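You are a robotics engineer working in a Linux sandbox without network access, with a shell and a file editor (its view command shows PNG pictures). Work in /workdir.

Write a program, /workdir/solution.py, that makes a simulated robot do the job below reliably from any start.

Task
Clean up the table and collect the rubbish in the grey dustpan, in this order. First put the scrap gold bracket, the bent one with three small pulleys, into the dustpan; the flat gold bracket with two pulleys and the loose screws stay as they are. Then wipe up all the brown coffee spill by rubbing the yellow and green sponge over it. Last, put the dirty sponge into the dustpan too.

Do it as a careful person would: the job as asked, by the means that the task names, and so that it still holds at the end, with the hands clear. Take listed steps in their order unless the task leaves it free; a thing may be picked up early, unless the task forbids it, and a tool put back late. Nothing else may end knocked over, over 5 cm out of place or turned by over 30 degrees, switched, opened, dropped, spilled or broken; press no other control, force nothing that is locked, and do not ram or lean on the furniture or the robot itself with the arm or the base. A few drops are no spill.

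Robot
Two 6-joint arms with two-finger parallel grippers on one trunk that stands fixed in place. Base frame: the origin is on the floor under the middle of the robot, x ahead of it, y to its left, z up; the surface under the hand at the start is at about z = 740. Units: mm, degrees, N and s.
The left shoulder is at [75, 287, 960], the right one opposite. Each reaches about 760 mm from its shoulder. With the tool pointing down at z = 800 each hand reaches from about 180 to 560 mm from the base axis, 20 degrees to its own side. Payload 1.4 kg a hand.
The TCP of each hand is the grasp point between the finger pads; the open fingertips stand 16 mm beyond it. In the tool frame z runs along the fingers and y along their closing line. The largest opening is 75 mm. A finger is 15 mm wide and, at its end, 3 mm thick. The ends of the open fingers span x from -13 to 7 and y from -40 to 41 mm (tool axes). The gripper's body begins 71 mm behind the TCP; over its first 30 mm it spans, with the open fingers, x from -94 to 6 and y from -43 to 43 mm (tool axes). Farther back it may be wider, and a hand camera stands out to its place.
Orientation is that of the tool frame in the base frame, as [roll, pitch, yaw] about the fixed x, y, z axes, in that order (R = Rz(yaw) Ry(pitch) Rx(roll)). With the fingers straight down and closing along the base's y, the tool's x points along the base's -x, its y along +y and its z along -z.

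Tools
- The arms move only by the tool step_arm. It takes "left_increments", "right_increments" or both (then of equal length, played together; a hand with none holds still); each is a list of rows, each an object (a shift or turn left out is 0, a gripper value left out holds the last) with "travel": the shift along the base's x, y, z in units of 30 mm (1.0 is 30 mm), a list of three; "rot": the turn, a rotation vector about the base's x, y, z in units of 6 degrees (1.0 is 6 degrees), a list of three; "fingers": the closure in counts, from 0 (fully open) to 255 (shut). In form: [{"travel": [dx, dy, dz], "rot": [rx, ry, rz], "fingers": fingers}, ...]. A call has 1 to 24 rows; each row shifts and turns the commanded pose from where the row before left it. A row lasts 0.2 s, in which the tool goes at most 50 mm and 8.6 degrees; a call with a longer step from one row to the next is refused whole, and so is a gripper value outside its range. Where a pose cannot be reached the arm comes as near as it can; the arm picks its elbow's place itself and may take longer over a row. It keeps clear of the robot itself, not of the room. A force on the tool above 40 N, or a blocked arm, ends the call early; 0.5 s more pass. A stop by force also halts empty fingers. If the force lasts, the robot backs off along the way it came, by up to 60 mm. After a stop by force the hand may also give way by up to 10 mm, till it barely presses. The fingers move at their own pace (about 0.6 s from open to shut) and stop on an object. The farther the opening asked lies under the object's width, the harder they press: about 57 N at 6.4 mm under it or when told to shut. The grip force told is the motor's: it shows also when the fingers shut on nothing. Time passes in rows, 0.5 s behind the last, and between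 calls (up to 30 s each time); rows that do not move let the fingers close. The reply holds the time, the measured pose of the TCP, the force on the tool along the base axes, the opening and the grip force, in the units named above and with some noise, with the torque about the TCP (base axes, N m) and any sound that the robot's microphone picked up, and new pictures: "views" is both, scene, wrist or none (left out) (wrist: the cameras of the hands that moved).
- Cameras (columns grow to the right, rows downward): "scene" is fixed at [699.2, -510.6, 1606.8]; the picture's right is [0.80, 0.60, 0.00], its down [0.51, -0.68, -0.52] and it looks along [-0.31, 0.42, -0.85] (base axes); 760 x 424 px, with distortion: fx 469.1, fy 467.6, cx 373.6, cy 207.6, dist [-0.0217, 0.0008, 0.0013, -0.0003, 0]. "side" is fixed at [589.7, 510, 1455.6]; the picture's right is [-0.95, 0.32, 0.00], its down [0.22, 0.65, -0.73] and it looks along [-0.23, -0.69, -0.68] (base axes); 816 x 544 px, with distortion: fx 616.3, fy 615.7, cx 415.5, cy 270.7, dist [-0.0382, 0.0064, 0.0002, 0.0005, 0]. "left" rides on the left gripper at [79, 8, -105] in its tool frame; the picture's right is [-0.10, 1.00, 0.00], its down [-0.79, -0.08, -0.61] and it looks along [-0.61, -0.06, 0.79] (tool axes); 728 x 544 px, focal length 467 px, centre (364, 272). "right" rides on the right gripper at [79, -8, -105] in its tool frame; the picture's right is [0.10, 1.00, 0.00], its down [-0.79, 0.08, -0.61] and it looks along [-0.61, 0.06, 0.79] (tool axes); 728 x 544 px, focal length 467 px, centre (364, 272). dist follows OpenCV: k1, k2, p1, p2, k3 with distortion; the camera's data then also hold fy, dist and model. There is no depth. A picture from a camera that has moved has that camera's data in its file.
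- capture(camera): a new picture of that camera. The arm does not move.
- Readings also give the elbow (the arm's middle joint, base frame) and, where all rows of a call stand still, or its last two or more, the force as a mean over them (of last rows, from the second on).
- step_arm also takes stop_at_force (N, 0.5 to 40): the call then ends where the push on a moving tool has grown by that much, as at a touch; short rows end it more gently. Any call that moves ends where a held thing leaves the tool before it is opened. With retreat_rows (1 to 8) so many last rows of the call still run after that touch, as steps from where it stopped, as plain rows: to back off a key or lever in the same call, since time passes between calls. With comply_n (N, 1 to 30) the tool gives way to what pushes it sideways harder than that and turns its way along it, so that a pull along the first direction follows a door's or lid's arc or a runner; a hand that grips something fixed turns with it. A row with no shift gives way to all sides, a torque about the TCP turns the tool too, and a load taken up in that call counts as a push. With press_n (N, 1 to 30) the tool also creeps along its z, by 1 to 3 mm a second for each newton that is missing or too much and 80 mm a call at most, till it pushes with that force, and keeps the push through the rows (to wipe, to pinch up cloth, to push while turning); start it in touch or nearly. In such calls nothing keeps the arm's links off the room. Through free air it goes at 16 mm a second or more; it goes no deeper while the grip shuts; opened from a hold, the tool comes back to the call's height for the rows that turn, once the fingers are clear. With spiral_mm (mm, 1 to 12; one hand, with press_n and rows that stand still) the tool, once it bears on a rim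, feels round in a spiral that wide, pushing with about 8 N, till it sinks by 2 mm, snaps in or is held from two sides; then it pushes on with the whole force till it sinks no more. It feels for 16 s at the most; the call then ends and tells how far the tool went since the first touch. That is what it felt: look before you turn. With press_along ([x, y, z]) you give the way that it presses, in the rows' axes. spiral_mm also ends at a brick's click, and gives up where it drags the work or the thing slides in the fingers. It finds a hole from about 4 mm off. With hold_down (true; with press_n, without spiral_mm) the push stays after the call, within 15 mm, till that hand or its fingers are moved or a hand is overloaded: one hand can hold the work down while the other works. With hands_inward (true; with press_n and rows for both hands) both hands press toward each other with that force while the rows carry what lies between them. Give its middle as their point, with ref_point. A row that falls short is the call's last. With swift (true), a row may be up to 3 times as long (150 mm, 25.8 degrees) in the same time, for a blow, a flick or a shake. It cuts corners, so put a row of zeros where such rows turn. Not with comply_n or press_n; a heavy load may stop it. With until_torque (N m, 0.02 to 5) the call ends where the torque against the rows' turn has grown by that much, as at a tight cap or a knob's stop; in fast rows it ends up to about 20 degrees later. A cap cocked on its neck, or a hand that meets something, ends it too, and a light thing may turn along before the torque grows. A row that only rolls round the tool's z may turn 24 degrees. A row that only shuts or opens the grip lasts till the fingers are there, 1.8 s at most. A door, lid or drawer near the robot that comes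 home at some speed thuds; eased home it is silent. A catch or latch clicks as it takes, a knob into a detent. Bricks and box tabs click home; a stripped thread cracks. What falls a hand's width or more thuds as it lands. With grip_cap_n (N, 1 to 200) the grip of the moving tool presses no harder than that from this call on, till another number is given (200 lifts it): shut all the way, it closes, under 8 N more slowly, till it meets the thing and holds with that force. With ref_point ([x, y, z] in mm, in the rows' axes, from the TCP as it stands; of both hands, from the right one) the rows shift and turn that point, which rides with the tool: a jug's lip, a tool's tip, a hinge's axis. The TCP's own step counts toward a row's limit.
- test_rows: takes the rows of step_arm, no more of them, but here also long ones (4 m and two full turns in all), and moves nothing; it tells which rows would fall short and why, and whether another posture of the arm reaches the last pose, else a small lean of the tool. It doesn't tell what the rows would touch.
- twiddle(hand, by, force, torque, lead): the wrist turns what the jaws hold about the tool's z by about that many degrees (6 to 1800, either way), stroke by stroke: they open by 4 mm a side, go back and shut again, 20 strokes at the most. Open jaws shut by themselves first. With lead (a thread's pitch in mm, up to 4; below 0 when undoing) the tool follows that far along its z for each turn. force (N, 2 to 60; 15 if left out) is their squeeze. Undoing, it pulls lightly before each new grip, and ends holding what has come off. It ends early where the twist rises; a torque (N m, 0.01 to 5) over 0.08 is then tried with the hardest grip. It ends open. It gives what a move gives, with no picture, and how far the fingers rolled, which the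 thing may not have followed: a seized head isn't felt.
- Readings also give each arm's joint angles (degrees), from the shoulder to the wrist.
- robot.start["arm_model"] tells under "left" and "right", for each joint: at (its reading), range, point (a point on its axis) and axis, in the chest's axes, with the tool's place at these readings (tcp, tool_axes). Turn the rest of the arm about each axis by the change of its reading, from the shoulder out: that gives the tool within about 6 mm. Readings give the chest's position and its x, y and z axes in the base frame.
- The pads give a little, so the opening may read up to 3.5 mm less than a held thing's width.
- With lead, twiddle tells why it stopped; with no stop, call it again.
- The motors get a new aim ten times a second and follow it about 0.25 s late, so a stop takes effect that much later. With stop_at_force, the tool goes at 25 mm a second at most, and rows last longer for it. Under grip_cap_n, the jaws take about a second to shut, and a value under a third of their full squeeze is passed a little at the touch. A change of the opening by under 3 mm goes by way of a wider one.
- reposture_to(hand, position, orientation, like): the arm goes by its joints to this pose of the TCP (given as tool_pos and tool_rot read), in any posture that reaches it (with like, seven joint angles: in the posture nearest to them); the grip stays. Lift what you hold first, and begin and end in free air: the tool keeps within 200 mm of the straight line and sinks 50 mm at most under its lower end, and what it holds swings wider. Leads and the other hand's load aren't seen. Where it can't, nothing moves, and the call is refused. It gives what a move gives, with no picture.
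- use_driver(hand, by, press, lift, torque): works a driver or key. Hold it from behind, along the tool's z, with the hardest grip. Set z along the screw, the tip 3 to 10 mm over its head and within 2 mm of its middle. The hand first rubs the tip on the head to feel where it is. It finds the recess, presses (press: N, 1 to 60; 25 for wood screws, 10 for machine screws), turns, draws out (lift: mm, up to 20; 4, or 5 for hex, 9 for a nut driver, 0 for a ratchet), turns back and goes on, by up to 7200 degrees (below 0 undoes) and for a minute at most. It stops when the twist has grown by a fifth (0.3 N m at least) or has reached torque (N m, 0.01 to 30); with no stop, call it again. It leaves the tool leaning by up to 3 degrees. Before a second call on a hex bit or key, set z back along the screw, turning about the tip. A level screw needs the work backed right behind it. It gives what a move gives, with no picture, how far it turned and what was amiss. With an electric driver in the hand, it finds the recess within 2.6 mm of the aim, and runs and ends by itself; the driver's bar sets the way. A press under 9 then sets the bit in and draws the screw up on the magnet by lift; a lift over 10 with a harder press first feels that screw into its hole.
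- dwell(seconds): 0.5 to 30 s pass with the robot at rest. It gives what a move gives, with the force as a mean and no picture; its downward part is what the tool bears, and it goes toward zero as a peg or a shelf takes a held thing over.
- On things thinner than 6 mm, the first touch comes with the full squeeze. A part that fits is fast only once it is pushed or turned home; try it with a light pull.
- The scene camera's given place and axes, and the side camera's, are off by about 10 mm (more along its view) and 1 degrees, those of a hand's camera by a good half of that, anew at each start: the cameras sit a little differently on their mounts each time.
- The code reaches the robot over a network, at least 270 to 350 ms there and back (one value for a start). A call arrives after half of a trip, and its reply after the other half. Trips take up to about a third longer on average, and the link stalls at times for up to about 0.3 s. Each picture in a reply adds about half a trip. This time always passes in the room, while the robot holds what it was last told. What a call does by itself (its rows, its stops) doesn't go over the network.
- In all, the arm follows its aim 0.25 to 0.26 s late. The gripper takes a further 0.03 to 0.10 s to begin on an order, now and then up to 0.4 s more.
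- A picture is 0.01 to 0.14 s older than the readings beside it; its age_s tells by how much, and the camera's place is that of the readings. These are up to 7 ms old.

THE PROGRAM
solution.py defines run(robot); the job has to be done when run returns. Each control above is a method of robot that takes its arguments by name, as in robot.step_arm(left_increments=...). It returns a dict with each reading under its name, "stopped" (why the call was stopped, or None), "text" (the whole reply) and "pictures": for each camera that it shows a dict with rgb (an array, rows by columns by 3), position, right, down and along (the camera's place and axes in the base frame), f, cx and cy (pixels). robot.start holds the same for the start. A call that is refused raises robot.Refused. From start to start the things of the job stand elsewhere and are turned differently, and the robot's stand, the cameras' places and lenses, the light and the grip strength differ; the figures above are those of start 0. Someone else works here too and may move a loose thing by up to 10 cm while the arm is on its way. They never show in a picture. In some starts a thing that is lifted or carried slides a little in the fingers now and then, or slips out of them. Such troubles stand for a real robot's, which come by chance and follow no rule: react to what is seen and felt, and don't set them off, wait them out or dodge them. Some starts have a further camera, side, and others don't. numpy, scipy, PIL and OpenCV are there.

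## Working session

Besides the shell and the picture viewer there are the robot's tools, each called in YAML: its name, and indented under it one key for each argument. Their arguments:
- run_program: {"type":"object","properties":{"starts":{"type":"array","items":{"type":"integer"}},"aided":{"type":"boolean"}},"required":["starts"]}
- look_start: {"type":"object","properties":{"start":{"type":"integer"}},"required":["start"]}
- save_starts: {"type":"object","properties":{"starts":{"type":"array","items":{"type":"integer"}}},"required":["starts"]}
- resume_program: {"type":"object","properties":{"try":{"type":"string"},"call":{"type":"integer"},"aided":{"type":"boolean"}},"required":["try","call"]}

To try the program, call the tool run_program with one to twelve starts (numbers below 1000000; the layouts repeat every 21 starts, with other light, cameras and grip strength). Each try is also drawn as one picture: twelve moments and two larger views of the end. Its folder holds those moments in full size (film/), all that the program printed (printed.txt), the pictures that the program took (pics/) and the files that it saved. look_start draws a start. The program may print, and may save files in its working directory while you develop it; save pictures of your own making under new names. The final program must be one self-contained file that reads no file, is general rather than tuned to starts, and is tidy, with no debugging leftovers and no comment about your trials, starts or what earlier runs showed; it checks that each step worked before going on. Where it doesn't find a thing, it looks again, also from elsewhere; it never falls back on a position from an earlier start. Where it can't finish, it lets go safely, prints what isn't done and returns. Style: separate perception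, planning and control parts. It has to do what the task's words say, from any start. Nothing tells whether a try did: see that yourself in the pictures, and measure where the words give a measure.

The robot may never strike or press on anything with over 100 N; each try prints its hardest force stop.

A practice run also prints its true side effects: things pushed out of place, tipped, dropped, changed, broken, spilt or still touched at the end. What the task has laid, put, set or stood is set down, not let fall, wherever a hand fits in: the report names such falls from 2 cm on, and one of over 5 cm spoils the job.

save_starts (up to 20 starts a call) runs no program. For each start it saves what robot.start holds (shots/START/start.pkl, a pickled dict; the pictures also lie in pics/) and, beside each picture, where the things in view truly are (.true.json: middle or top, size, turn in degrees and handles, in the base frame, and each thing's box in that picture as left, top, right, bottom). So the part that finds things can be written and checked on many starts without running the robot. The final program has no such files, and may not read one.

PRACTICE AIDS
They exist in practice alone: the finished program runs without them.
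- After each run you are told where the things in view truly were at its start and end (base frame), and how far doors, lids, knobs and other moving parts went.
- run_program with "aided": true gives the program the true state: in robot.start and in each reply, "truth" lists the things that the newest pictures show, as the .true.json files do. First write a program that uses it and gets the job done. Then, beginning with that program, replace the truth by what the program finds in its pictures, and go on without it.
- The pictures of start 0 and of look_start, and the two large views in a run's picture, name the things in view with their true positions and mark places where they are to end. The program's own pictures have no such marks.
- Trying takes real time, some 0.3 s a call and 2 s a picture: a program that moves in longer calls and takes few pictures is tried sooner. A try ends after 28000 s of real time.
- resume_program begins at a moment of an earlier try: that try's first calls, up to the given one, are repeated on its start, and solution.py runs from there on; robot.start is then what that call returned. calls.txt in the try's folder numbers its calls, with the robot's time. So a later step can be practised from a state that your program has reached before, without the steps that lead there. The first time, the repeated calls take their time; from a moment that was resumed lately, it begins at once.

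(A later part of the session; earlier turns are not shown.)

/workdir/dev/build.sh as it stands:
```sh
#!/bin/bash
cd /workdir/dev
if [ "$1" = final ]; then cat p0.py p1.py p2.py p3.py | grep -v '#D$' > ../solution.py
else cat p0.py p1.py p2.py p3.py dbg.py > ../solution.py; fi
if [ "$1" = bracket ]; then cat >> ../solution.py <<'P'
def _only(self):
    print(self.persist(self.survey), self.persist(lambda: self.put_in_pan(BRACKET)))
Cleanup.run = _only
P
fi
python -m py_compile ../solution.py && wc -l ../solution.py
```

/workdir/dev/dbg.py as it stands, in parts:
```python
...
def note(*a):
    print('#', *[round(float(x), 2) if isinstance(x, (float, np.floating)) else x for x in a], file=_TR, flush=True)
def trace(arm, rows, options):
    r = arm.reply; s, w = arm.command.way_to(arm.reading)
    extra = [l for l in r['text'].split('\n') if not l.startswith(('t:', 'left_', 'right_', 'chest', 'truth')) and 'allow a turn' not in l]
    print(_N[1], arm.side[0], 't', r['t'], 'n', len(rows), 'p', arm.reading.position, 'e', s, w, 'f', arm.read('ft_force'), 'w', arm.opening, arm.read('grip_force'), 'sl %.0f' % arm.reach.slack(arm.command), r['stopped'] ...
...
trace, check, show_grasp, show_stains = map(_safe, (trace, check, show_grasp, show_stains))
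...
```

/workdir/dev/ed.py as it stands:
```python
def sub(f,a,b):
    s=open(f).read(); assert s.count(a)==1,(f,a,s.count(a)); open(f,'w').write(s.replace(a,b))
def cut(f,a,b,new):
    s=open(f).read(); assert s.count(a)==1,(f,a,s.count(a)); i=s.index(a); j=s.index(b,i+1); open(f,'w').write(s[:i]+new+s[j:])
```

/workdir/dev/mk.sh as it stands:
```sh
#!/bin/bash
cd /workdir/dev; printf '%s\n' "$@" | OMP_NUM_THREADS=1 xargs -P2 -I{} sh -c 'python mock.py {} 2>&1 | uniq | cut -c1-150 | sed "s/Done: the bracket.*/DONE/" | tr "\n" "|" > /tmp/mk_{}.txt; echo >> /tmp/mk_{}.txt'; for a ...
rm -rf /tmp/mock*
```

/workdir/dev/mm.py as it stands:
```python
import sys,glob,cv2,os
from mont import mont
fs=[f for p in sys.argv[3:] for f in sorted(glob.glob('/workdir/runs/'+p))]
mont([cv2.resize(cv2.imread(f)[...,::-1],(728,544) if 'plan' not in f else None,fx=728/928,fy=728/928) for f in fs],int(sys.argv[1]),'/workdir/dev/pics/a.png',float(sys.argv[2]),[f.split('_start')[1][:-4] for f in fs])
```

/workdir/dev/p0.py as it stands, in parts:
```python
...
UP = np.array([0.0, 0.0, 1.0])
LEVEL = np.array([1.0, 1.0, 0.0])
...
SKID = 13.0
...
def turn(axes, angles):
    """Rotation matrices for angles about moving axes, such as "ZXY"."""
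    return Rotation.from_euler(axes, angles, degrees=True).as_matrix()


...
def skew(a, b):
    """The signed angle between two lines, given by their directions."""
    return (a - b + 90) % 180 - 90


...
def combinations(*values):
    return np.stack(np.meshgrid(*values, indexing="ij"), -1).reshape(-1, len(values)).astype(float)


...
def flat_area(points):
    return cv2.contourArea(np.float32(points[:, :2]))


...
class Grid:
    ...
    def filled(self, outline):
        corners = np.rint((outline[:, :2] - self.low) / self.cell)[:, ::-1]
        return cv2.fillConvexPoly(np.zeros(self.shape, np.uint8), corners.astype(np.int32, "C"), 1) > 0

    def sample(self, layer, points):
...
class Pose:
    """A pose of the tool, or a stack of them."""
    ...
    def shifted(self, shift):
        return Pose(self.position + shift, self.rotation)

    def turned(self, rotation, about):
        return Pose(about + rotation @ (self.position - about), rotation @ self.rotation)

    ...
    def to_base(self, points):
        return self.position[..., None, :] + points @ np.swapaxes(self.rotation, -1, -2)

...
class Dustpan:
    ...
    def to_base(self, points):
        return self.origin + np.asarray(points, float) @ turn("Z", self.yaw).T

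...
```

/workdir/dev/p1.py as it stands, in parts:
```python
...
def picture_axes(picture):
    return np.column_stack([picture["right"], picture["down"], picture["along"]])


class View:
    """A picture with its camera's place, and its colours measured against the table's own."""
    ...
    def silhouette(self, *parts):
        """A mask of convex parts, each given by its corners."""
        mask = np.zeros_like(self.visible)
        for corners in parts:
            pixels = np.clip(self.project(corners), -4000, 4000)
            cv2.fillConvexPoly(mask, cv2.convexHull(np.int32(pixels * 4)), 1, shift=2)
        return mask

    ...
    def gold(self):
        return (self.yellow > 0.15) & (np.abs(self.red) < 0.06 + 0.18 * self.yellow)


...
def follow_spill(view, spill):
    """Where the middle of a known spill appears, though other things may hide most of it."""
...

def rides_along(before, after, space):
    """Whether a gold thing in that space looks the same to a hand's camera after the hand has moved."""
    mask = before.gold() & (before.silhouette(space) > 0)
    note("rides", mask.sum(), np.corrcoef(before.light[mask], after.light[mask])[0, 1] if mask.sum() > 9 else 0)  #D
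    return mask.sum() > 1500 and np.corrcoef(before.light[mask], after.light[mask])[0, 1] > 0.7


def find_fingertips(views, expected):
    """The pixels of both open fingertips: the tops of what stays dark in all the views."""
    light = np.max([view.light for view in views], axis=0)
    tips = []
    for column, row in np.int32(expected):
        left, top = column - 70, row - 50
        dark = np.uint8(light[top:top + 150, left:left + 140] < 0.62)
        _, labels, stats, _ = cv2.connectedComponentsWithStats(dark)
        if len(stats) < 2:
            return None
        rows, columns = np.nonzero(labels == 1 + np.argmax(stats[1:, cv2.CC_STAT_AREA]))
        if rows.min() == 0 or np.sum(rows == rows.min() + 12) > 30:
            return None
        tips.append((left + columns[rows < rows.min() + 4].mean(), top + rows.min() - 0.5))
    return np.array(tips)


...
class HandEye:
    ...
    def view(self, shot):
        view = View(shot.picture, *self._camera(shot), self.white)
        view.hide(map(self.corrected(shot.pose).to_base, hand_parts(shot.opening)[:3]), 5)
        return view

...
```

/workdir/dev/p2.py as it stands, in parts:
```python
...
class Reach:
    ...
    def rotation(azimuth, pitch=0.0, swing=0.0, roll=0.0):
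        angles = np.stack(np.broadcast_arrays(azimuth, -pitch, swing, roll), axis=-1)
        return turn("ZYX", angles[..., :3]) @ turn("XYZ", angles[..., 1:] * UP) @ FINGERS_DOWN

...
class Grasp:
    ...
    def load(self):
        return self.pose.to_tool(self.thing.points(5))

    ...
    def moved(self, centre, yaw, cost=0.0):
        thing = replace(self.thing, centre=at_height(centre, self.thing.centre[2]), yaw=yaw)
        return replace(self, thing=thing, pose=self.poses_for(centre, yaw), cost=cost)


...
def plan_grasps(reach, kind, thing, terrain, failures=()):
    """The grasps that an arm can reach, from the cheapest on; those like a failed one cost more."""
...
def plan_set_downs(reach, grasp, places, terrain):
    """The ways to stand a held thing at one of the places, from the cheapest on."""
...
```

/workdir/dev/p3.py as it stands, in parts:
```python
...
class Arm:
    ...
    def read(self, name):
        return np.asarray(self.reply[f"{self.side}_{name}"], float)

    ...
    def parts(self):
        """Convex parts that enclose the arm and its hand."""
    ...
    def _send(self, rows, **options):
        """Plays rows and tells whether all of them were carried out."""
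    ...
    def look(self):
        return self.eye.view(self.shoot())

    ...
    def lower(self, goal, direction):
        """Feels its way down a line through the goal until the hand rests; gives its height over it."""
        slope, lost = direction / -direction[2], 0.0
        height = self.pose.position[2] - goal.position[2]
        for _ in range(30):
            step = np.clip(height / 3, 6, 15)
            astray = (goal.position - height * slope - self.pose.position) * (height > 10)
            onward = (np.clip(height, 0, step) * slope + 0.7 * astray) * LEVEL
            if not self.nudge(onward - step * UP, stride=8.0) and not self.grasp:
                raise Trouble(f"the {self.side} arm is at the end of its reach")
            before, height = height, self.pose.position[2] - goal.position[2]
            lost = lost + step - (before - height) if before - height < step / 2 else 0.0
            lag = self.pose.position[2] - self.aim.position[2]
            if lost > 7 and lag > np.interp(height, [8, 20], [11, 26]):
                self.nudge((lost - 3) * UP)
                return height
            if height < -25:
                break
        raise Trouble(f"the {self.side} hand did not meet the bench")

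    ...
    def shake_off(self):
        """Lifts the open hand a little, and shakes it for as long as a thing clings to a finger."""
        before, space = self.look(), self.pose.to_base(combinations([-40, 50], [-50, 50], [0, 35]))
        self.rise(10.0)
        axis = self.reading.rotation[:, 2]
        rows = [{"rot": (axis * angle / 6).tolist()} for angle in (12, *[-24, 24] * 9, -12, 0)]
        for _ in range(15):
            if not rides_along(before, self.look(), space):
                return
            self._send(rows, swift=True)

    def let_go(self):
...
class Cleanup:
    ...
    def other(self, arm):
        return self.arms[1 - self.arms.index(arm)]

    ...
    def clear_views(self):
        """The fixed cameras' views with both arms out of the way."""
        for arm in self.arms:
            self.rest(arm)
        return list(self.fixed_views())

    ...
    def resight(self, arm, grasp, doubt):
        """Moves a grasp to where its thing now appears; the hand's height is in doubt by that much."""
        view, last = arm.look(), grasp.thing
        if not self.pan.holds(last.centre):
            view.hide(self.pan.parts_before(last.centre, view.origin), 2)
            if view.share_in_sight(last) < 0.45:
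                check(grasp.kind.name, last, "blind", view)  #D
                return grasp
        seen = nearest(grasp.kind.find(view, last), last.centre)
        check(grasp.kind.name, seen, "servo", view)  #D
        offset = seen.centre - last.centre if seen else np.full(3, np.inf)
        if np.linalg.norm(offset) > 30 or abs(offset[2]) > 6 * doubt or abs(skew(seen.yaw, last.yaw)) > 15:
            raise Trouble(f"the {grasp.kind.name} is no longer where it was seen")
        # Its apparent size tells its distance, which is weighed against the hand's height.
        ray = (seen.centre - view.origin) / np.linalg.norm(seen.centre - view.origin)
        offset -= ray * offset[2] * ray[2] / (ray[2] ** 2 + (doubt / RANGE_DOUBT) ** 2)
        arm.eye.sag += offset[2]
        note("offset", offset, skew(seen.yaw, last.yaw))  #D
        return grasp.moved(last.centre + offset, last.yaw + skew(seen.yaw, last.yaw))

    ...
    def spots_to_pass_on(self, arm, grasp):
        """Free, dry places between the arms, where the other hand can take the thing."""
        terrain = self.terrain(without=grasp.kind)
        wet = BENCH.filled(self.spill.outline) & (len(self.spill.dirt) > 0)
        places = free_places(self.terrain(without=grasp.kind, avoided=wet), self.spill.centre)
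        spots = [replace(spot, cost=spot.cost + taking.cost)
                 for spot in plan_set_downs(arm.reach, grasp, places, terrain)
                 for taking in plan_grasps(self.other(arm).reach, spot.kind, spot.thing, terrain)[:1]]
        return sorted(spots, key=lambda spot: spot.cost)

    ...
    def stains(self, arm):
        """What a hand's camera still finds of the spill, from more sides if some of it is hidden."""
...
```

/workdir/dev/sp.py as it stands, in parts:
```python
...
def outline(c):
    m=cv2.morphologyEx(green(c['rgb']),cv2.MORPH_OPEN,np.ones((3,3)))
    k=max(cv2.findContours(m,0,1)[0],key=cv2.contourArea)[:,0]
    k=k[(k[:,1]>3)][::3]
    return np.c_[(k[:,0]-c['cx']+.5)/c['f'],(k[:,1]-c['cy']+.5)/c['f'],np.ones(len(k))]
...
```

View /workdir/dev/pics/a.png

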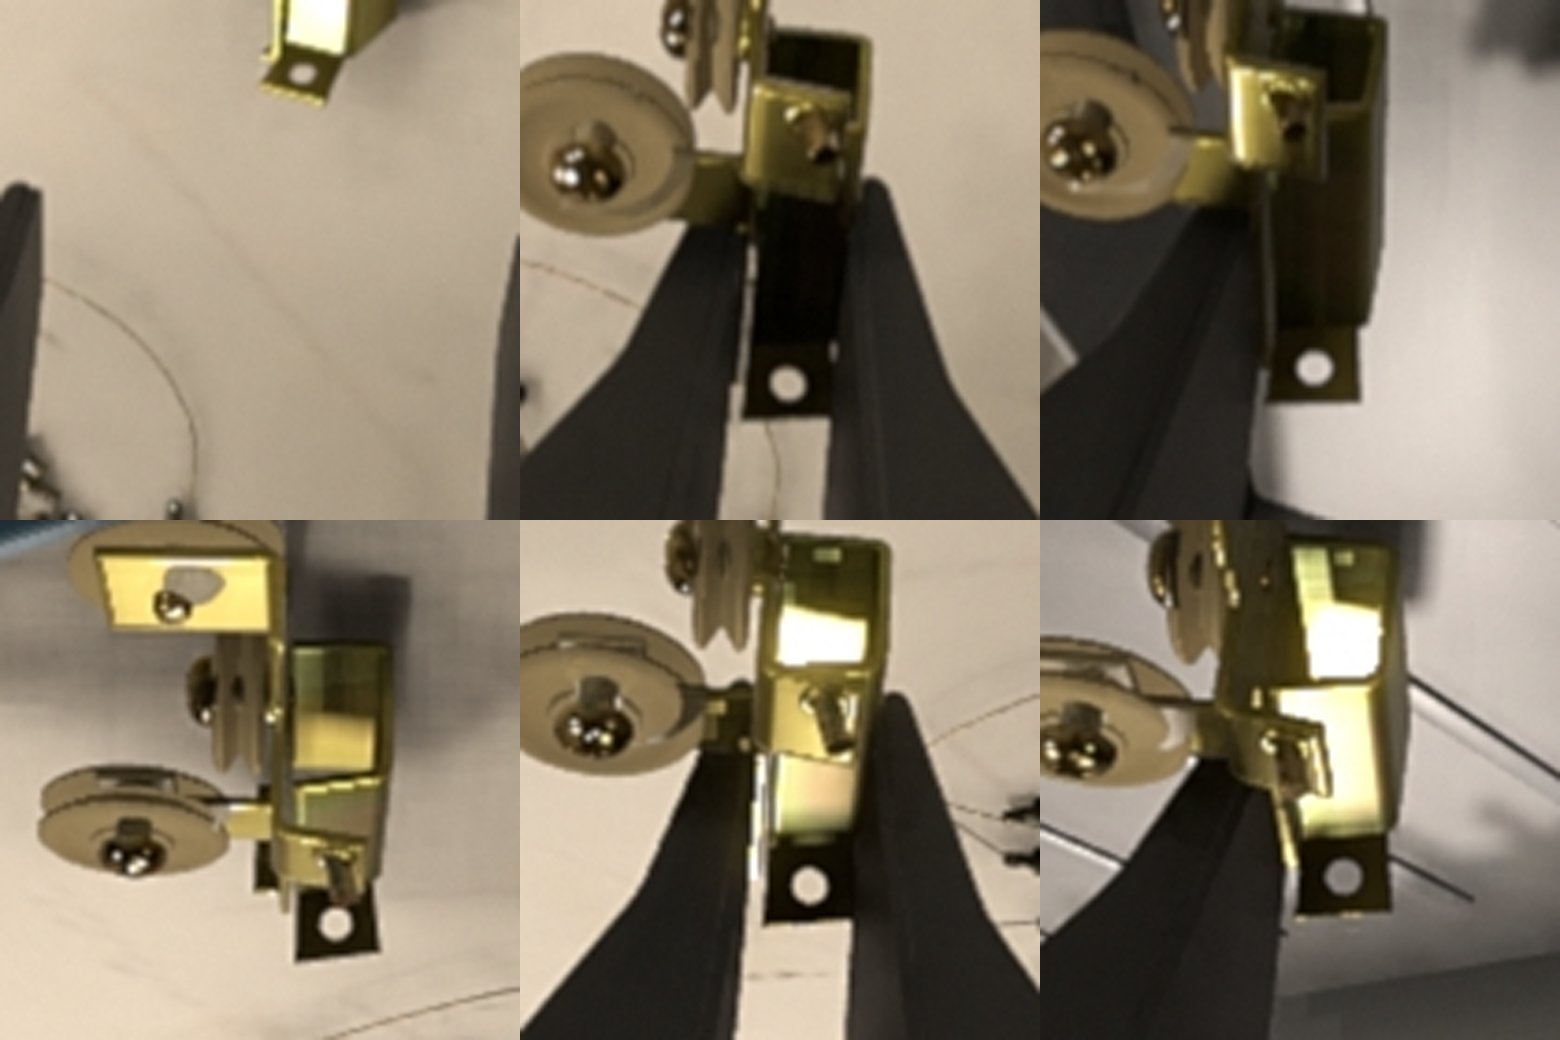

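```bash
cd /workdir/dev; for r in /workdir/runs/049*; do echo $(basename $r) $(grep 'rides' $r/trace.txt | cut -d' ' -f3- | tr '\n' '|'); done; ls ../runs/049_start85/pics/*right.png | sed -n 10,24p; python mm.py 5 0.42 '049_start85/pics/0[789]?_right.png' '049_start85/pics/10?_right.png'
```

```text
049_start76 10410 0.69|19716 0.63|11682 0.4|
049_start78 6665 0.25|15243 0.84|15243 0.54|11046 0.07|
049_start80 10848 -0.32|16597 0.58|12071 0.59|
049_start82 9287 0.95|9287 0.34|17509 0.7|17509 0.12|14828 -0.35|
049_start84 10332 -0.02|4878 0.38|14089 0.06|
049_start85 9405 0.99|9405 0.99|9405 0.98|9405 0.97|9405 0.96|9405 0.94|9405 0.93|9405 -0.31|15416 0.51|10184 0.59|
049_start88 8726 0.31|19425 0.46|11002 0.31|
049_start92 4176 0.17|18332 0.72|18332 0.24|10484 -0.17|
../runs/049_start85/pics/060_right.png
../runs/049_start85/pics/075_right.png
../runs/049_start85/pics/080_right.png
../runs/049_start85/pics/083_right.png
../runs/049_start85/pics/086_right.png
../runs/049_start85/pics/089_right.png
../runs/049_start85/pics/091_right.png
../runs/049_start85/pics/094_right.png
../runs/049_start85/pics/097_right.png
../runs/049_start85/pics/099_right.png
../runs/049_start85/pics/104_right.png
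../runs/049_start85/pics/175_right.png
../runs/049_start85/pics/201_right.png
../runs/049_start85/pics/206_right.png
../runs/049_start85/pics/217_right.png
```

View /workdir/dev/pics/a.png

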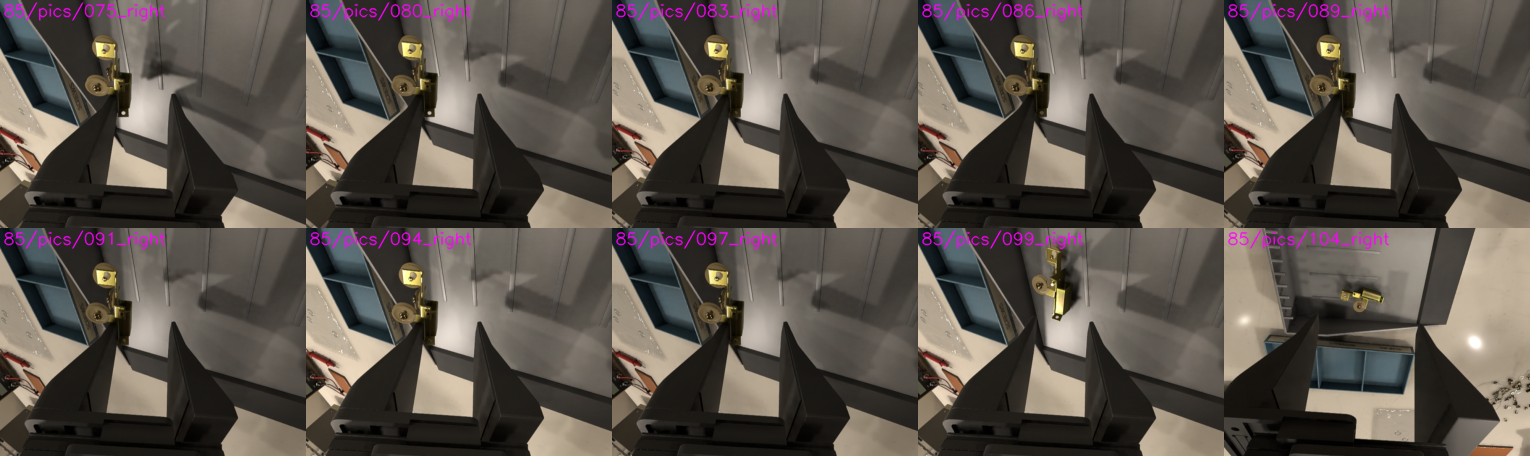

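```bash
cd /workdir/dev; ./build.sh >/dev/null; cat > g15.py <<'P'
import sys,pickle,glob,os,re
os.chdir('/tmp')
src=''.join(l for f in ('p0','p1','p2') for l in open(f'/workdir/dev/{f}.py') if not l.rstrip().endswith('#D'))
exec(src)
for run in sorted(glob.glob('/workdir/runs/049*')):
    log=dict(pickle.load(open(run+'/log.pkl','rb')))
    n=None; out=[]
    L=open(run+'/trace.txt').read().split('\n')
    for l in L:
        if l and l[0]!='#': n,side=int(l.split()[0]),{'l':'left','r':'right'}[l.split()[1]]
        if l.startswith('# rides'):
            ks=[k for k in log if k<n and side in log[k]['pictures']][-2:]
            vs=[]
            for k in ks:
                o=log[k]; p=dict(o['pictures'][side]); p['rgb']=cv2.imdecode(p['rgb'],1)
                pose=Pose(np.array(o[side+'_tool_pos']),turn('xyz',o[side+'_tool_rot']))
                o0=log[0]['pictures'][side]; o0=dict(o0,rgb=cv2.imdecode(o0['rgb'],1))
                w=View(o0,o0['position'],picture_axes(o0)).white
                vs.append((View(p,p['position'],picture_axes(p),w),pose))
            (a,pa),(b,pb)=vs
            mask=a.gold()&(a.silhouette(pa.to_base(combinations([-40, 50], [-50, 50], [0, 35])))>0)
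            res=[]
            for s in (0,15,7):
                d=[v.light-(cv2.blur(v.light,(s,s)) if s else 0) for v in (a,b)]
                res.append(round(np.corrcoef(d[0][mask],d[1][mask])[0,1],2))
            d=[np.log(v.light+0.05) for v in (a,b)]; d=[x-cv2.blur(x,(15,15)) for x in d]
            res.append(round(np.corrcoef(d[0][mask],d[1][mask])[0,1],2))
            out.append(' '.join(map(str,res)))
    print(run[-2:],' | '.join(out))
P
python g15.py
```

```text
Traceback (most recent call last):
  File "/workdir/dev/g15.py", line 10, in <module>
    if l and l[0]!='#': n,side=int(l.split()[0]),{'l':'left','r':'right'}[l.split()[1]]
                               ~~~^^^^^^^^^^^^^^
ValueError: invalid literal for int() with base 10: '[523.3'
```

```bash
cd /workdir/dev; sed -i "s/if l and l\[0\]!='#'/if l and l[0].isdigit()/" g15.py; python g15.py
```

```text
76 0.7 0.03 0.01 -0.0 | 0.64 0.08 0.05 -0.05 | 0.27 -0.0 0.03 0.09
78 0.24 0.07 -0.02 0.07 | 0.85 0.5 0.36 0.64 | 0.49 0.47 0.46 0.36 | 0.01 -0.01 0.03 -0.0
80 -0.32 -0.03 -0.0 -0.01 | 0.58 -0.11 -0.1 -0.16 | 0.59 0.15 -0.07 0.2
82 0.95 0.88 0.86 0.91 | 0.34 -0.03 0.07 -0.01 | 0.7 0.22 0.02 0.1 | 0.29 -0.14 -0.07 -0.17 | -0.35 -0.04 -0.01 -0.03
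84 -0.03 0.04 0.05 0.02 | 0.36 -0.34 0.05 -0.27 | 0.13 0.06 0.02 0.11
85 0.99 0.96 0.93 0.95 | 1.0 0.95 0.94 0.93 | 0.99 0.94 0.89 0.93 | 0.99 0.97 0.94 0.95 | 1.0 0.98 0.95 0.97 | 0.99 0.97 0.94 0.97 | 1.0 0.98 0.97 0.98 | -0.27 -0.03 0.02 -0.01 | 0.52 0.51 0.54 0.34 | 0.59 -0.14 -0.06 -0.11
88 0.31 0.06 -0.02 0.05 | 0.45 -0.17 -0.06 -0.2 | 0.3 0.01 -0.09 -0.03
92 0.16 0.2 0.19 0.21 | 0.76 0.15 0.12 -0.08 | 0.4 -0.09 0.0 -0.09 | -0.17 0.06 0.01 0.09
```

```bash
cd /workdir/dev; cat ed.py; python - <<'P'
from ed import *
cut('p1.py','def rides_along','def find_fingertips','''def rides_along(before, after, space):
    """Whether a gold thing in that space looks the same to a hand's camera after a move."""
    mask = before.gold() & (before.silhouette(space) > 0)
    details = [(view.light - cv2.blur(view.light, (15, 15)))[mask] for view in (before, after)]
    note("rides", mask.sum(), np.corrcoef(details)[0, 1] if mask.sum() > 9 else 0)  #D
    return mask.sum() > 1500 and np.corrcoef(details)[0, 1] > 0.62


''')
sub('p3.py','''        for _ in range(15):
            if not rides_along(before, self.look(), space):
                return
            self._send(rows, swift=True)
''','''        for _ in range(30):
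            after = self.look()
            if not rides_along(before, after, space):
                return
            self._send(rows, swift=True)
            before = after
''')
P
grep -n -A8 'def rides_along' p1.py; ./build.sh; ./mk.sh 1 2:slipB,moveS
```

```text
def sub(f,a,b):
    s=open(f).read(); assert s.count(a)==1,(f,a,s.count(a)); open(f,'w').write(s.replace(a,b))
def cut(f,a,b,new):
    s=open(f).read(); assert s.count(a)==1,(f,a,s.count(a)); i=s.index(a); j=s.index(b,i+1); open(f,'w').write(s[:i]+new+s[j:])
378:def rides_along(before, after, space):
379-    """Whether a gold thing in that space looks the same to a hand's camera after a move."""
380-    mask = before.gold() & (before.silhouette(space) > 0)
381-    details = [(view.light - cv2.blur(view.light, (15, 15)))[mask] for view in (before, after)]
382-    note("rides", mask.sum(), np.corrcoef(details)[0, 1] if mask.sum() > 9 else 0)  #D
383-    return mask.sum() > 1500 and np.corrcoef(details)[0, 1] > 0.62
384-
385-
386-def find_fingertips(views, expected):
1857 ../solution.py
== 1|DONE|  calls 204 dirt 0 {'B': ([ 42., -72.]), 'S': ([43., 19.])} fall {'B': 5, 'S': 5} panhits 0 unused set() 25s|
Traceback (most recent call last):|  File "/workdir/solution.py", line 1743, in persist|    step()|    ~~~~^^|  File "/workdir/solution.py", line 1759, in <lambda>|    ("put the bent bracket into the dustpan", lambda: self.put_in_pan(BRACKET)),|                                                      ~~~~~~~~~~~~~~~^^^^^^^^^|  File "/workdir/solution.py", line 1673, in put_in_pan|    self.set_down(arm, spot)|    ~~~~~~~~~~~~~^^^^^^^^^^^|  File "/workdir/solution.py", line 1600, in set_down|    arm.let_go()|    ~~~~~~~~~~^^|  File "/workdir/solution.py", line 1352, in let_go|    self.shake_off()|    ~~~~~~~~~~~~~~^^|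  File "/workdir/solution.py", line 1346, in shake_off|    self._send(rows, swift=True)|    ~~~~~~~~~~^^^^^^^^^^^^^^^^^^|  File "/workdir/solution.py", line 1230, in _send|    self.reply = self.robot.step_arm(**{f"{self.side}_increments": rows}, **options)|                 ~~~~~~~~~~~~~~~~~~~^^^^^^^^^^^^^^^^^^^^^^^^^^^^^^^^^^^^^^^^^^^^^^^^|  File "/workdir/solution.py", line 1840, in step_arm|    def step_arm(s, **k): return s._t(s.r.step_arm(**k))|                                      ~~~~~~~~~~~~^^^^^|  File "/workdir/dev/mock.py", line 54, in step_arm|    (key,rows),=k.items(); h=key.split('_')[0]; s.n+=1; assert 1<=len(rows)<=24; assert s.n<2500|    ^^^^^^^^^^^|ValueError: too many values to unpack (expected 1)|== 2:slipB,moveS|TROUBLE the right arm was stopped: the held thing left the tool|TROUBLE the bracket is not in the hand|TROUBLE too many values to unpack (expected 1)|TROUBLE the sponge is no longer where it was seen|DONE|  calls 308 dirt 0 {'B': ([ 48., -63.]), 'S': ([47., 21.])} fall {'B': 5, 'S': 5} panhits 0 unused set() 40s|
```

```bash
cd /workdir/dev; sed -n 48,100p mock.py | cut -c1-220
```

```text
    def once(s,e):
        if e in s.ev: s.ev.remove(e); return True
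    def drop(s,h):
        k=s.held.pop(h)[0]; t=s.T[k]; s.fall=getattr(s,'fall',{}); s.fall[k]=int(t.centre[2]-740-t.size[2]/2); t.centre[2]=740+t.size[2]/2; s.w[h]=s.ask[h]
        if k=='B' and s.fall[k]>20: t.shape=bracket_shape(BRACKET_RESTS[s.rng.integers(4)])
    def step_arm(s,views=None,grip_cap_n=None,**k):
        (key,rows),=k.items(); h=key.split('_')[0]; s.n+=1; assert 1<=len(rows)<=24; assert s.n<2500
        for r in rows:
            d,w=np.array(r.get('travel',[0,0,0]))*30,np.array(r.get('rot',[0,0,0]))*6.
            assert np.linalg.norm(d)<=50 and np.linalg.norm(w)<=8.6
            c=Pose(s.cmd[h].position+d,turn_by(w)@s.cmd[h].rotation)
            if s.reach[h].slack(c)<-10: print('  oor',h,c.position,s.reach[h].posture(c)); return s.reply(text='out of reach')
            s.cmd[h]=c; p=c.shifted(UP*np.clip(s.pose[h].position[2]-c.position[2],-6,6)); body=hand_points(s.w[h])
            if h in s.held: body=np.vstack([body,s.held[h][2]])
            P=p.to_base(body); p=s.pose[h]=p.shifted(UP*max(0,740-P[:,2].min())); P=p.to_base(hand_points(s.w[h]))
            if (s.pan.heights(P)-4>P[:,2]-740).any(): s.hits+=1; note('PANHIT',p.position,hand_points(s.w[h])[np.argmax(s.pan.heights(P)-P[:,2])],(s.pan.heights(P)+740-P[:,2]).max())
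            if 'fingers' in r:
                assert isinstance(r['fingers'],int); a=s.ask[h]=75*(1-r['fingers']/255)
                if h in s.held and a>s.w[h]+8: s.drop(h)
                if h not in s.held:
                    for n,t in s.T.items():
                        if np.linalg.norm(t.centre-p.position)<42 and a<38 and a<s.w[h]-2: s.held[h]=(n,p.to_tool(t.centre),p.to_tool(t.points()),heading(t.yaw)@p.rotation)
                s.w[h]=max(a,24) if h in s.held else a
            if h=='right' and p.position[2]<880 and s.once('panNear'): s.pan.origin[1]+=100
            for n,t in s.T.items():
                if h not in s.held and np.linalg.norm(t.centre-p.position)<75 and s.once('move'+n): t.centre[:2]+=[-60,-20] if n=='B' else [20,80]; t.yaw+=20
            if h in s.held:
                n,cen,_,ax=s.held[h]; t=s.T[n]; t.centre=p.position+p.rotation@cen; ax=p.rotation@ax; t.yaw=np.degrees(np.arctan2(ax[1],ax[0]))
                low=t.centre[2]<759
                if n=='S' and low and np.linalg.norm(d[:2])>3: s.dirt=s.dirt[(t.inside(s.dirt)<(40 if 'film' in s.ev else 4))]; s.rubbed=1
                if not low and getattr(s,'rubbed',0) and t.centre[2]>790: s.once('film')
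                if n=='B' and t.centre[2]>800 and s.once('movePan'): s.pan.origin[:2]+=[10,-80]
                if (t.centre[2]>790 and s.once('slip'+n)) or (n=='S' and low and len(s.dirt)<300 and s.once('slipW')) or (n=='S' and s.pan.holds(t.centre) and s.once('slipP')) or (n=='B' and s.pan.holds(t.centre) and s.o
                    s.drop(h); s.cmd[h]=p; return s.reply(stopped='the held thing left the tool')
        return s.reply([h] if views else ())
for a in sys.argv[1:]:
    i,_,ev=a.partition(':'); m=Mock(int(i),ev.split(',')); t0=time.time(); print('==',a)
    try: run(m)
    except Exception: traceback.print_exc(limit=-3)
    print('  calls',m.n,'dirt',len(m.dirt),{k:m.pan.to_own(t.centre)[:2] for k,t in m.T.items()}.__repr__().replace('array',''),'fall',getattr(m,'fall',0),'panhits',m.hits,'unused',m.ev-{''},'%.0fs'%(time.time()-t0))
```

```bash
cd /workdir/dev; python - <<'P'
from ed import *
sub('mock.py','grip_cap_n=None,**k):\n','grip_cap_n=None,swift=False,**k):\n        if swift: print("  shake")\n')
sub('mock.py','np.linalg.norm(w)<=8.6','np.linalg.norm(w)<=8.6*(3 if swift else 1)')
P
./build.sh final; awk 'length>100{print FILENAME": "FNR": "length": "$0}' p0.py p1.py p2.py p3.py | grep -v '#D$'; python -m pyflakes ../solution.py 2>&1 | head; python - <<'P'
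import re,ast,collections
s=open('/workdir/solution.py').read()
c=collections.Counter(re.findall(r'[A-Za-z_][A-Za-z_0-9]*',s))
t=ast.parse(s)
names=set()
for n in ast.walk(t):
    if isinstance(n,(ast.FunctionDef,ast.ClassDef)): names.add(n.name)
    if isinstance(n,ast.Name) and isinstance(n.ctx,ast.Store): names.add(n.id)
    if isinstance(n,ast.arg): names.add(n.arg)
    if isinstance(n,ast.alias): names.add(n.asname or n.name)
print([n for n in names if c[n]<2])
P
```

```text
1749 ../solution.py
p0.py: 149: 103:         return cv2.fillConvexPoly(np.zeros(self.shape, np.uint8), corners.astype(np.int32, "C"), 1) > 0
p1.py: 174: 102:     return stains if len(stains) >= 4 else stains[:0], float(np.mean((seen & (tint > -0.08))[wetted]))
p1.py: 208: 104:         bluish = view.yellow[pad] < -view.red[pad] * np.interp(view.light[pad], [0.2, 0.3], [1.1, 0.85])
p1.py: 272: 101:         if not 280 < flat_area(points) < 3500 or foreign[outline[:, 1], outline[:, 0]].mean() > 0.25:
p1.py: 339: 101:         """Tells whether the dustpan, which may be half hidden, appears where it is thought to be."""
p1.py: 357: 106:     """A mask of fine lines, such as a cord's, followed from where they are clear into where they fade."""
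p2.py: 167: 104:         return self.pose.turned(turns, self.thing.centre).shifted((centres - self.thing.centre) * LEVEL)
p3.py: 71: 103:         """Makes the pose that is read the commanded one, as is needed after a call that fell short."""
p3.py: 145: 104:         """Feels its way down a line through the goal until the hand rests; gives its height over it."""
p3.py: 311: 106:         centres = zip(self.camera_shifts, [follow_spill(view, self.spill) for view in self.clear_views()])
p3.py: 365: 103:         """Moves a grasp to where its thing now appears; the hand's height is in doubt by that much."""
p3.py: 375: 107:         if np.linalg.norm(offset) > 30 or abs(offset[2]) > 6 * doubt or abs(skew(seen.yaw, last.yaw)) > 15:
p3.py: 388: 102:         lead = -kind.tip_height * UP if kind.tip_height else -SKID * grasp.pose.rotation[:, 2] * LEVEL
p3.py: 470: 102:                  for taking in plan_grasps(self.other(arm).reach, spot.kind, spot.thing, terrain)[:1]]
p3.py: 484: 105:         """Gets a thing into a hand that can make the given use of it, by way of the bench if need be."""
p3.py: 529: 103:         """Rubs from stroke end to stroke end, aiming beyond each by what the hand fell short of it."""
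p3.py: 550: 101:         """What a hand's camera still finds of the spill, from more sides if some of it is hidden."""
python3.13: No module named pyflakes
['_opening', '__getitem__']
```

```bash
cd /workdir/dev; python - <<'P'
from ed import *
sub('p0.py','''        corners = np.rint((outline[:, :2] - self.low) / self.cell)[:, ::-1]
        return cv2.fillConvexPoly(np.zeros(self.shape, np.uint8), corners.astype(np.int32, "C"), 1) > 0
''','''        corners = np.rint((outline[:, :2] - self.low) / self.cell)[:, ::-1].astype(np.int32, "C")
        return cv2.fillConvexPoly(np.zeros(self.shape, np.uint8), corners, 1) > 0
''')
sub('p1.py','''    return stains if len(stains) >= 4 else stains[:0], float(np.mean((seen & (tint > -0.08))[wetted]))
''','''    in_sight = float(np.mean((seen & (tint > -0.08))[wetted]))
    return stains if len(stains) >= 4 else stains[:0], in_sight
''')
sub('p1.py','''        bluish = view.yellow[pad] < -view.red[pad] * np.interp(view.light[pad], [0.2, 0.3], [1.1, 0.85])
        if pad.any() and bluish.mean() < 0.5:
''','''        most_yellow = -view.red[pad] * np.interp(view.light[pad], [0.2, 0.3], [1.1, 0.85])
        if pad.any() and np.mean(view.yellow[pad] < most_yellow) < 0.5:
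''')
sub('p1.py','''        if not 280 < flat_area(points) < 3500 or foreign[outline[:, 1], outline[:, 0]].mean() > 0.25:
''','''        foreign_share = foreign[outline[:, 1], outline[:, 0]].mean()
        if not 280 < flat_area(points) < 3500 or foreign_share > 0.25:
''')
sub('p1.py','Tells whether the dustpan, which may be half hidden, appears where it is thought to be.','Whether the dustpan, which may be half hidden, appears where it is thought to be.')
sub('p1.py',"A mask of fine lines, such as a cord's, followed from where they are clear into where they fade.","A mask of fine lines, such as a cord's, followed from their clear into their faint parts.")
sub('p2.py','''        return self.pose.turned(turns, self.thing.centre).shifted((centres - self.thing.centre) * LEVEL)
''','''        shifts = (centres - self.thing.centre) * LEVEL
        return self.pose.turned(turns, self.thing.centre).shifted(shifts)
''')
sub('p3.py','Makes the pose that is read the commanded one, as is needed after a call that fell short.','Makes the pose that is read the commanded one, after a call that fell short.')
sub('p3.py','Feels its way down a line through the goal until the hand rests; gives its height over it.','Feels down a line through the goal till the hand rests; gives its height over it.')
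sub('p3.py','''        centres = zip(self.camera_shifts, [follow_spill(view, self.spill) for view in self.clear_views()])
        shifts = {name: self.camera_shifts[name] + self.spill.centre - centre
                  for name, centre in centres if centre is not None}
''','''        centres = [follow_spill(view, self.spill) for view in self.clear_views()]
        shifts = {name: self.camera_shifts[name] + self.spill.centre - centre
                  for name, centre in zip(self.camera_shifts, centres) if centre is not None}
''')
sub('p3.py',"Moves a grasp to where its thing now appears; the hand's height is in doubt by that much.","Moves a grasp to where its thing now appears, given the doubt in the hand's height.")
sub('p3.py','''        if np.linalg.norm(offset) > 30 or abs(offset[2]) > 6 * doubt or abs(skew(seen.yaw, last.yaw)) > 15:
''','''        twist = skew(seen.yaw, last.yaw) if seen else 0.0
        if np.linalg.norm(offset) > 30 or abs(offset[2]) > 6 * doubt or abs(twist) > 15:
''')
sub('p3.py','''        note("offset", offset, skew(seen.yaw, last.yaw))  #D
        return grasp.moved(last.centre + offset, last.yaw + skew(seen.yaw, last.yaw))''','''        note("offset", offset, twist)  #D
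        return grasp.moved(last.centre + offset, last.yaw + twist)''')
sub('p3.py','''        lead = -kind.tip_height * UP if kind.tip_height else -SKID * grasp.pose.rotation[:, 2] * LEVEL
''','''        fingers = grasp.pose.rotation[:, 2]
        lead = -kind.tip_height * UP if kind.tip_height else -SKID * fingers * LEVEL
''')
sub('p3.py','''        spots = [replace(spot, cost=spot.cost + taking.cost)
                 for spot in plan_set_downs(arm.reach, grasp, places, terrain)
                 for taking in plan_grasps(self.other(arm).reach, spot.kind, spot.thing, terrain)[:1]]
''','''        taker = self.other(arm)
        spots = [replace(spot, cost=spot.cost + taking.cost)
                 for spot in plan_set_downs(arm.reach, grasp, places, terrain)
                 for taking in plan_grasps(taker.reach, spot.kind, spot.thing, terrain)[:1]]
''')
sub('p3.py','Gets a thing into a hand that can make the given use of it, by way of the bench if need be.','Gets a thing into a hand that can make that use of it, passing it on if need be.')
sub('p3.py','Rubs from stroke end to stroke end, aiming beyond each by what the hand fell short of it.','Rubs through the stroke ends, aiming beyond each by what the hand fell short of it.')
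sub('p3.py',"What a hand's camera still finds of the spill, from more sides if some of it is hidden.","What a hand's camera still finds of the spill, from more sides if some is hidden.")
P
./build.sh final; awk 'length>100' ../solution.py; ./build.sh; ./mk.sh 1 2:slipB,moveS 3:slipS,moveB 5:slipW,noside 6:slipP,movePan 9:slipQ,film 11:panNear 4:nosponge
```

```text
1755 ../solution.py
1863 ../solution.py
== 1|DONE|  calls 204 dirt 0 {'B': ([ 42., -72.]), 'S': ([43., 19.])} fall {'B': 5, 'S': 5} panhits 0 unused set() 25s|
== 2:slipB,moveS|TROUBLE the right arm was stopped: the held thing left the tool|TROUBLE the bracket is not in the hand|  shake|TROUBLE the sponge is no longer where it was seen|DONE|  calls 325 dirt 0 {'B': ([ 44., -62.]), 'S': ([47., 21.])} fall {'B': 5, 'S': 5} panhits 0 unused set() 43s|
== 3:slipS,moveB|TROUBLE the bracket is no longer where it was seen|TROUBLE the right arm was stopped: the held thing left the tool|DONE|  calls 248 dirt 0 {'B': ([46., 57.]), 'S': ([ 46., -40.])} fall {'B': 5, 'S': 5} panhits 0 unused set() 55s|
== 5:slipW,noside|PAN DOUBT|TROUBLE the right arm was stopped: the held thing left the tool|DONE|  calls 205 dirt 0 {'B': ([ 44., -71.]), 'S': ([44., 20.])} fall {'B': 5, 'S': 5} panhits 0 unused {'noside'} 39s|
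== 6:slipP,movePan|PAN DOUBT|TROUBLE the right arm was stopped: the held thing left the tool|DONE|  calls 253 dirt 0 {'B': ([43., 58.]), 'S': ([ 46., -39.])} fall {'B': 5, 'S': 5} panhits 4 unused set() 31s|
== 9:slipQ,film|TROUBLE the right arm was stopped: the held thing left the tool|TROUBLE the bracket is not in the hand|TROUBLE some coffee is left on the table|DONE|  calls 273 dirt 0 {'B': ([ 42., -58.]), 'S': ([44., 39.])} fall {'B': 5, 'S': 5} panhits 13 unused set() 27s|
== 11:panNear|DONE|  calls 203 dirt 0 {'B': ([47., 55.]), 'S': ([ 47., -39.])} fall {'B': 5, 'S': 5} panhits 0 unused set() 24s|
== 4:nosponge|TROUBLE the sponge was not found|Not done: wipe up the coffee; put the sponge into the dustpan (the sponge was not found).|FINAL STAINS 5530|  calls 243 dirt 1153 {'B': ([ 45., -68.]), 'S': ([1886.,  -14.])} fall {'B': 5} panhits 0 unused {'nosponge'} 19s|
```

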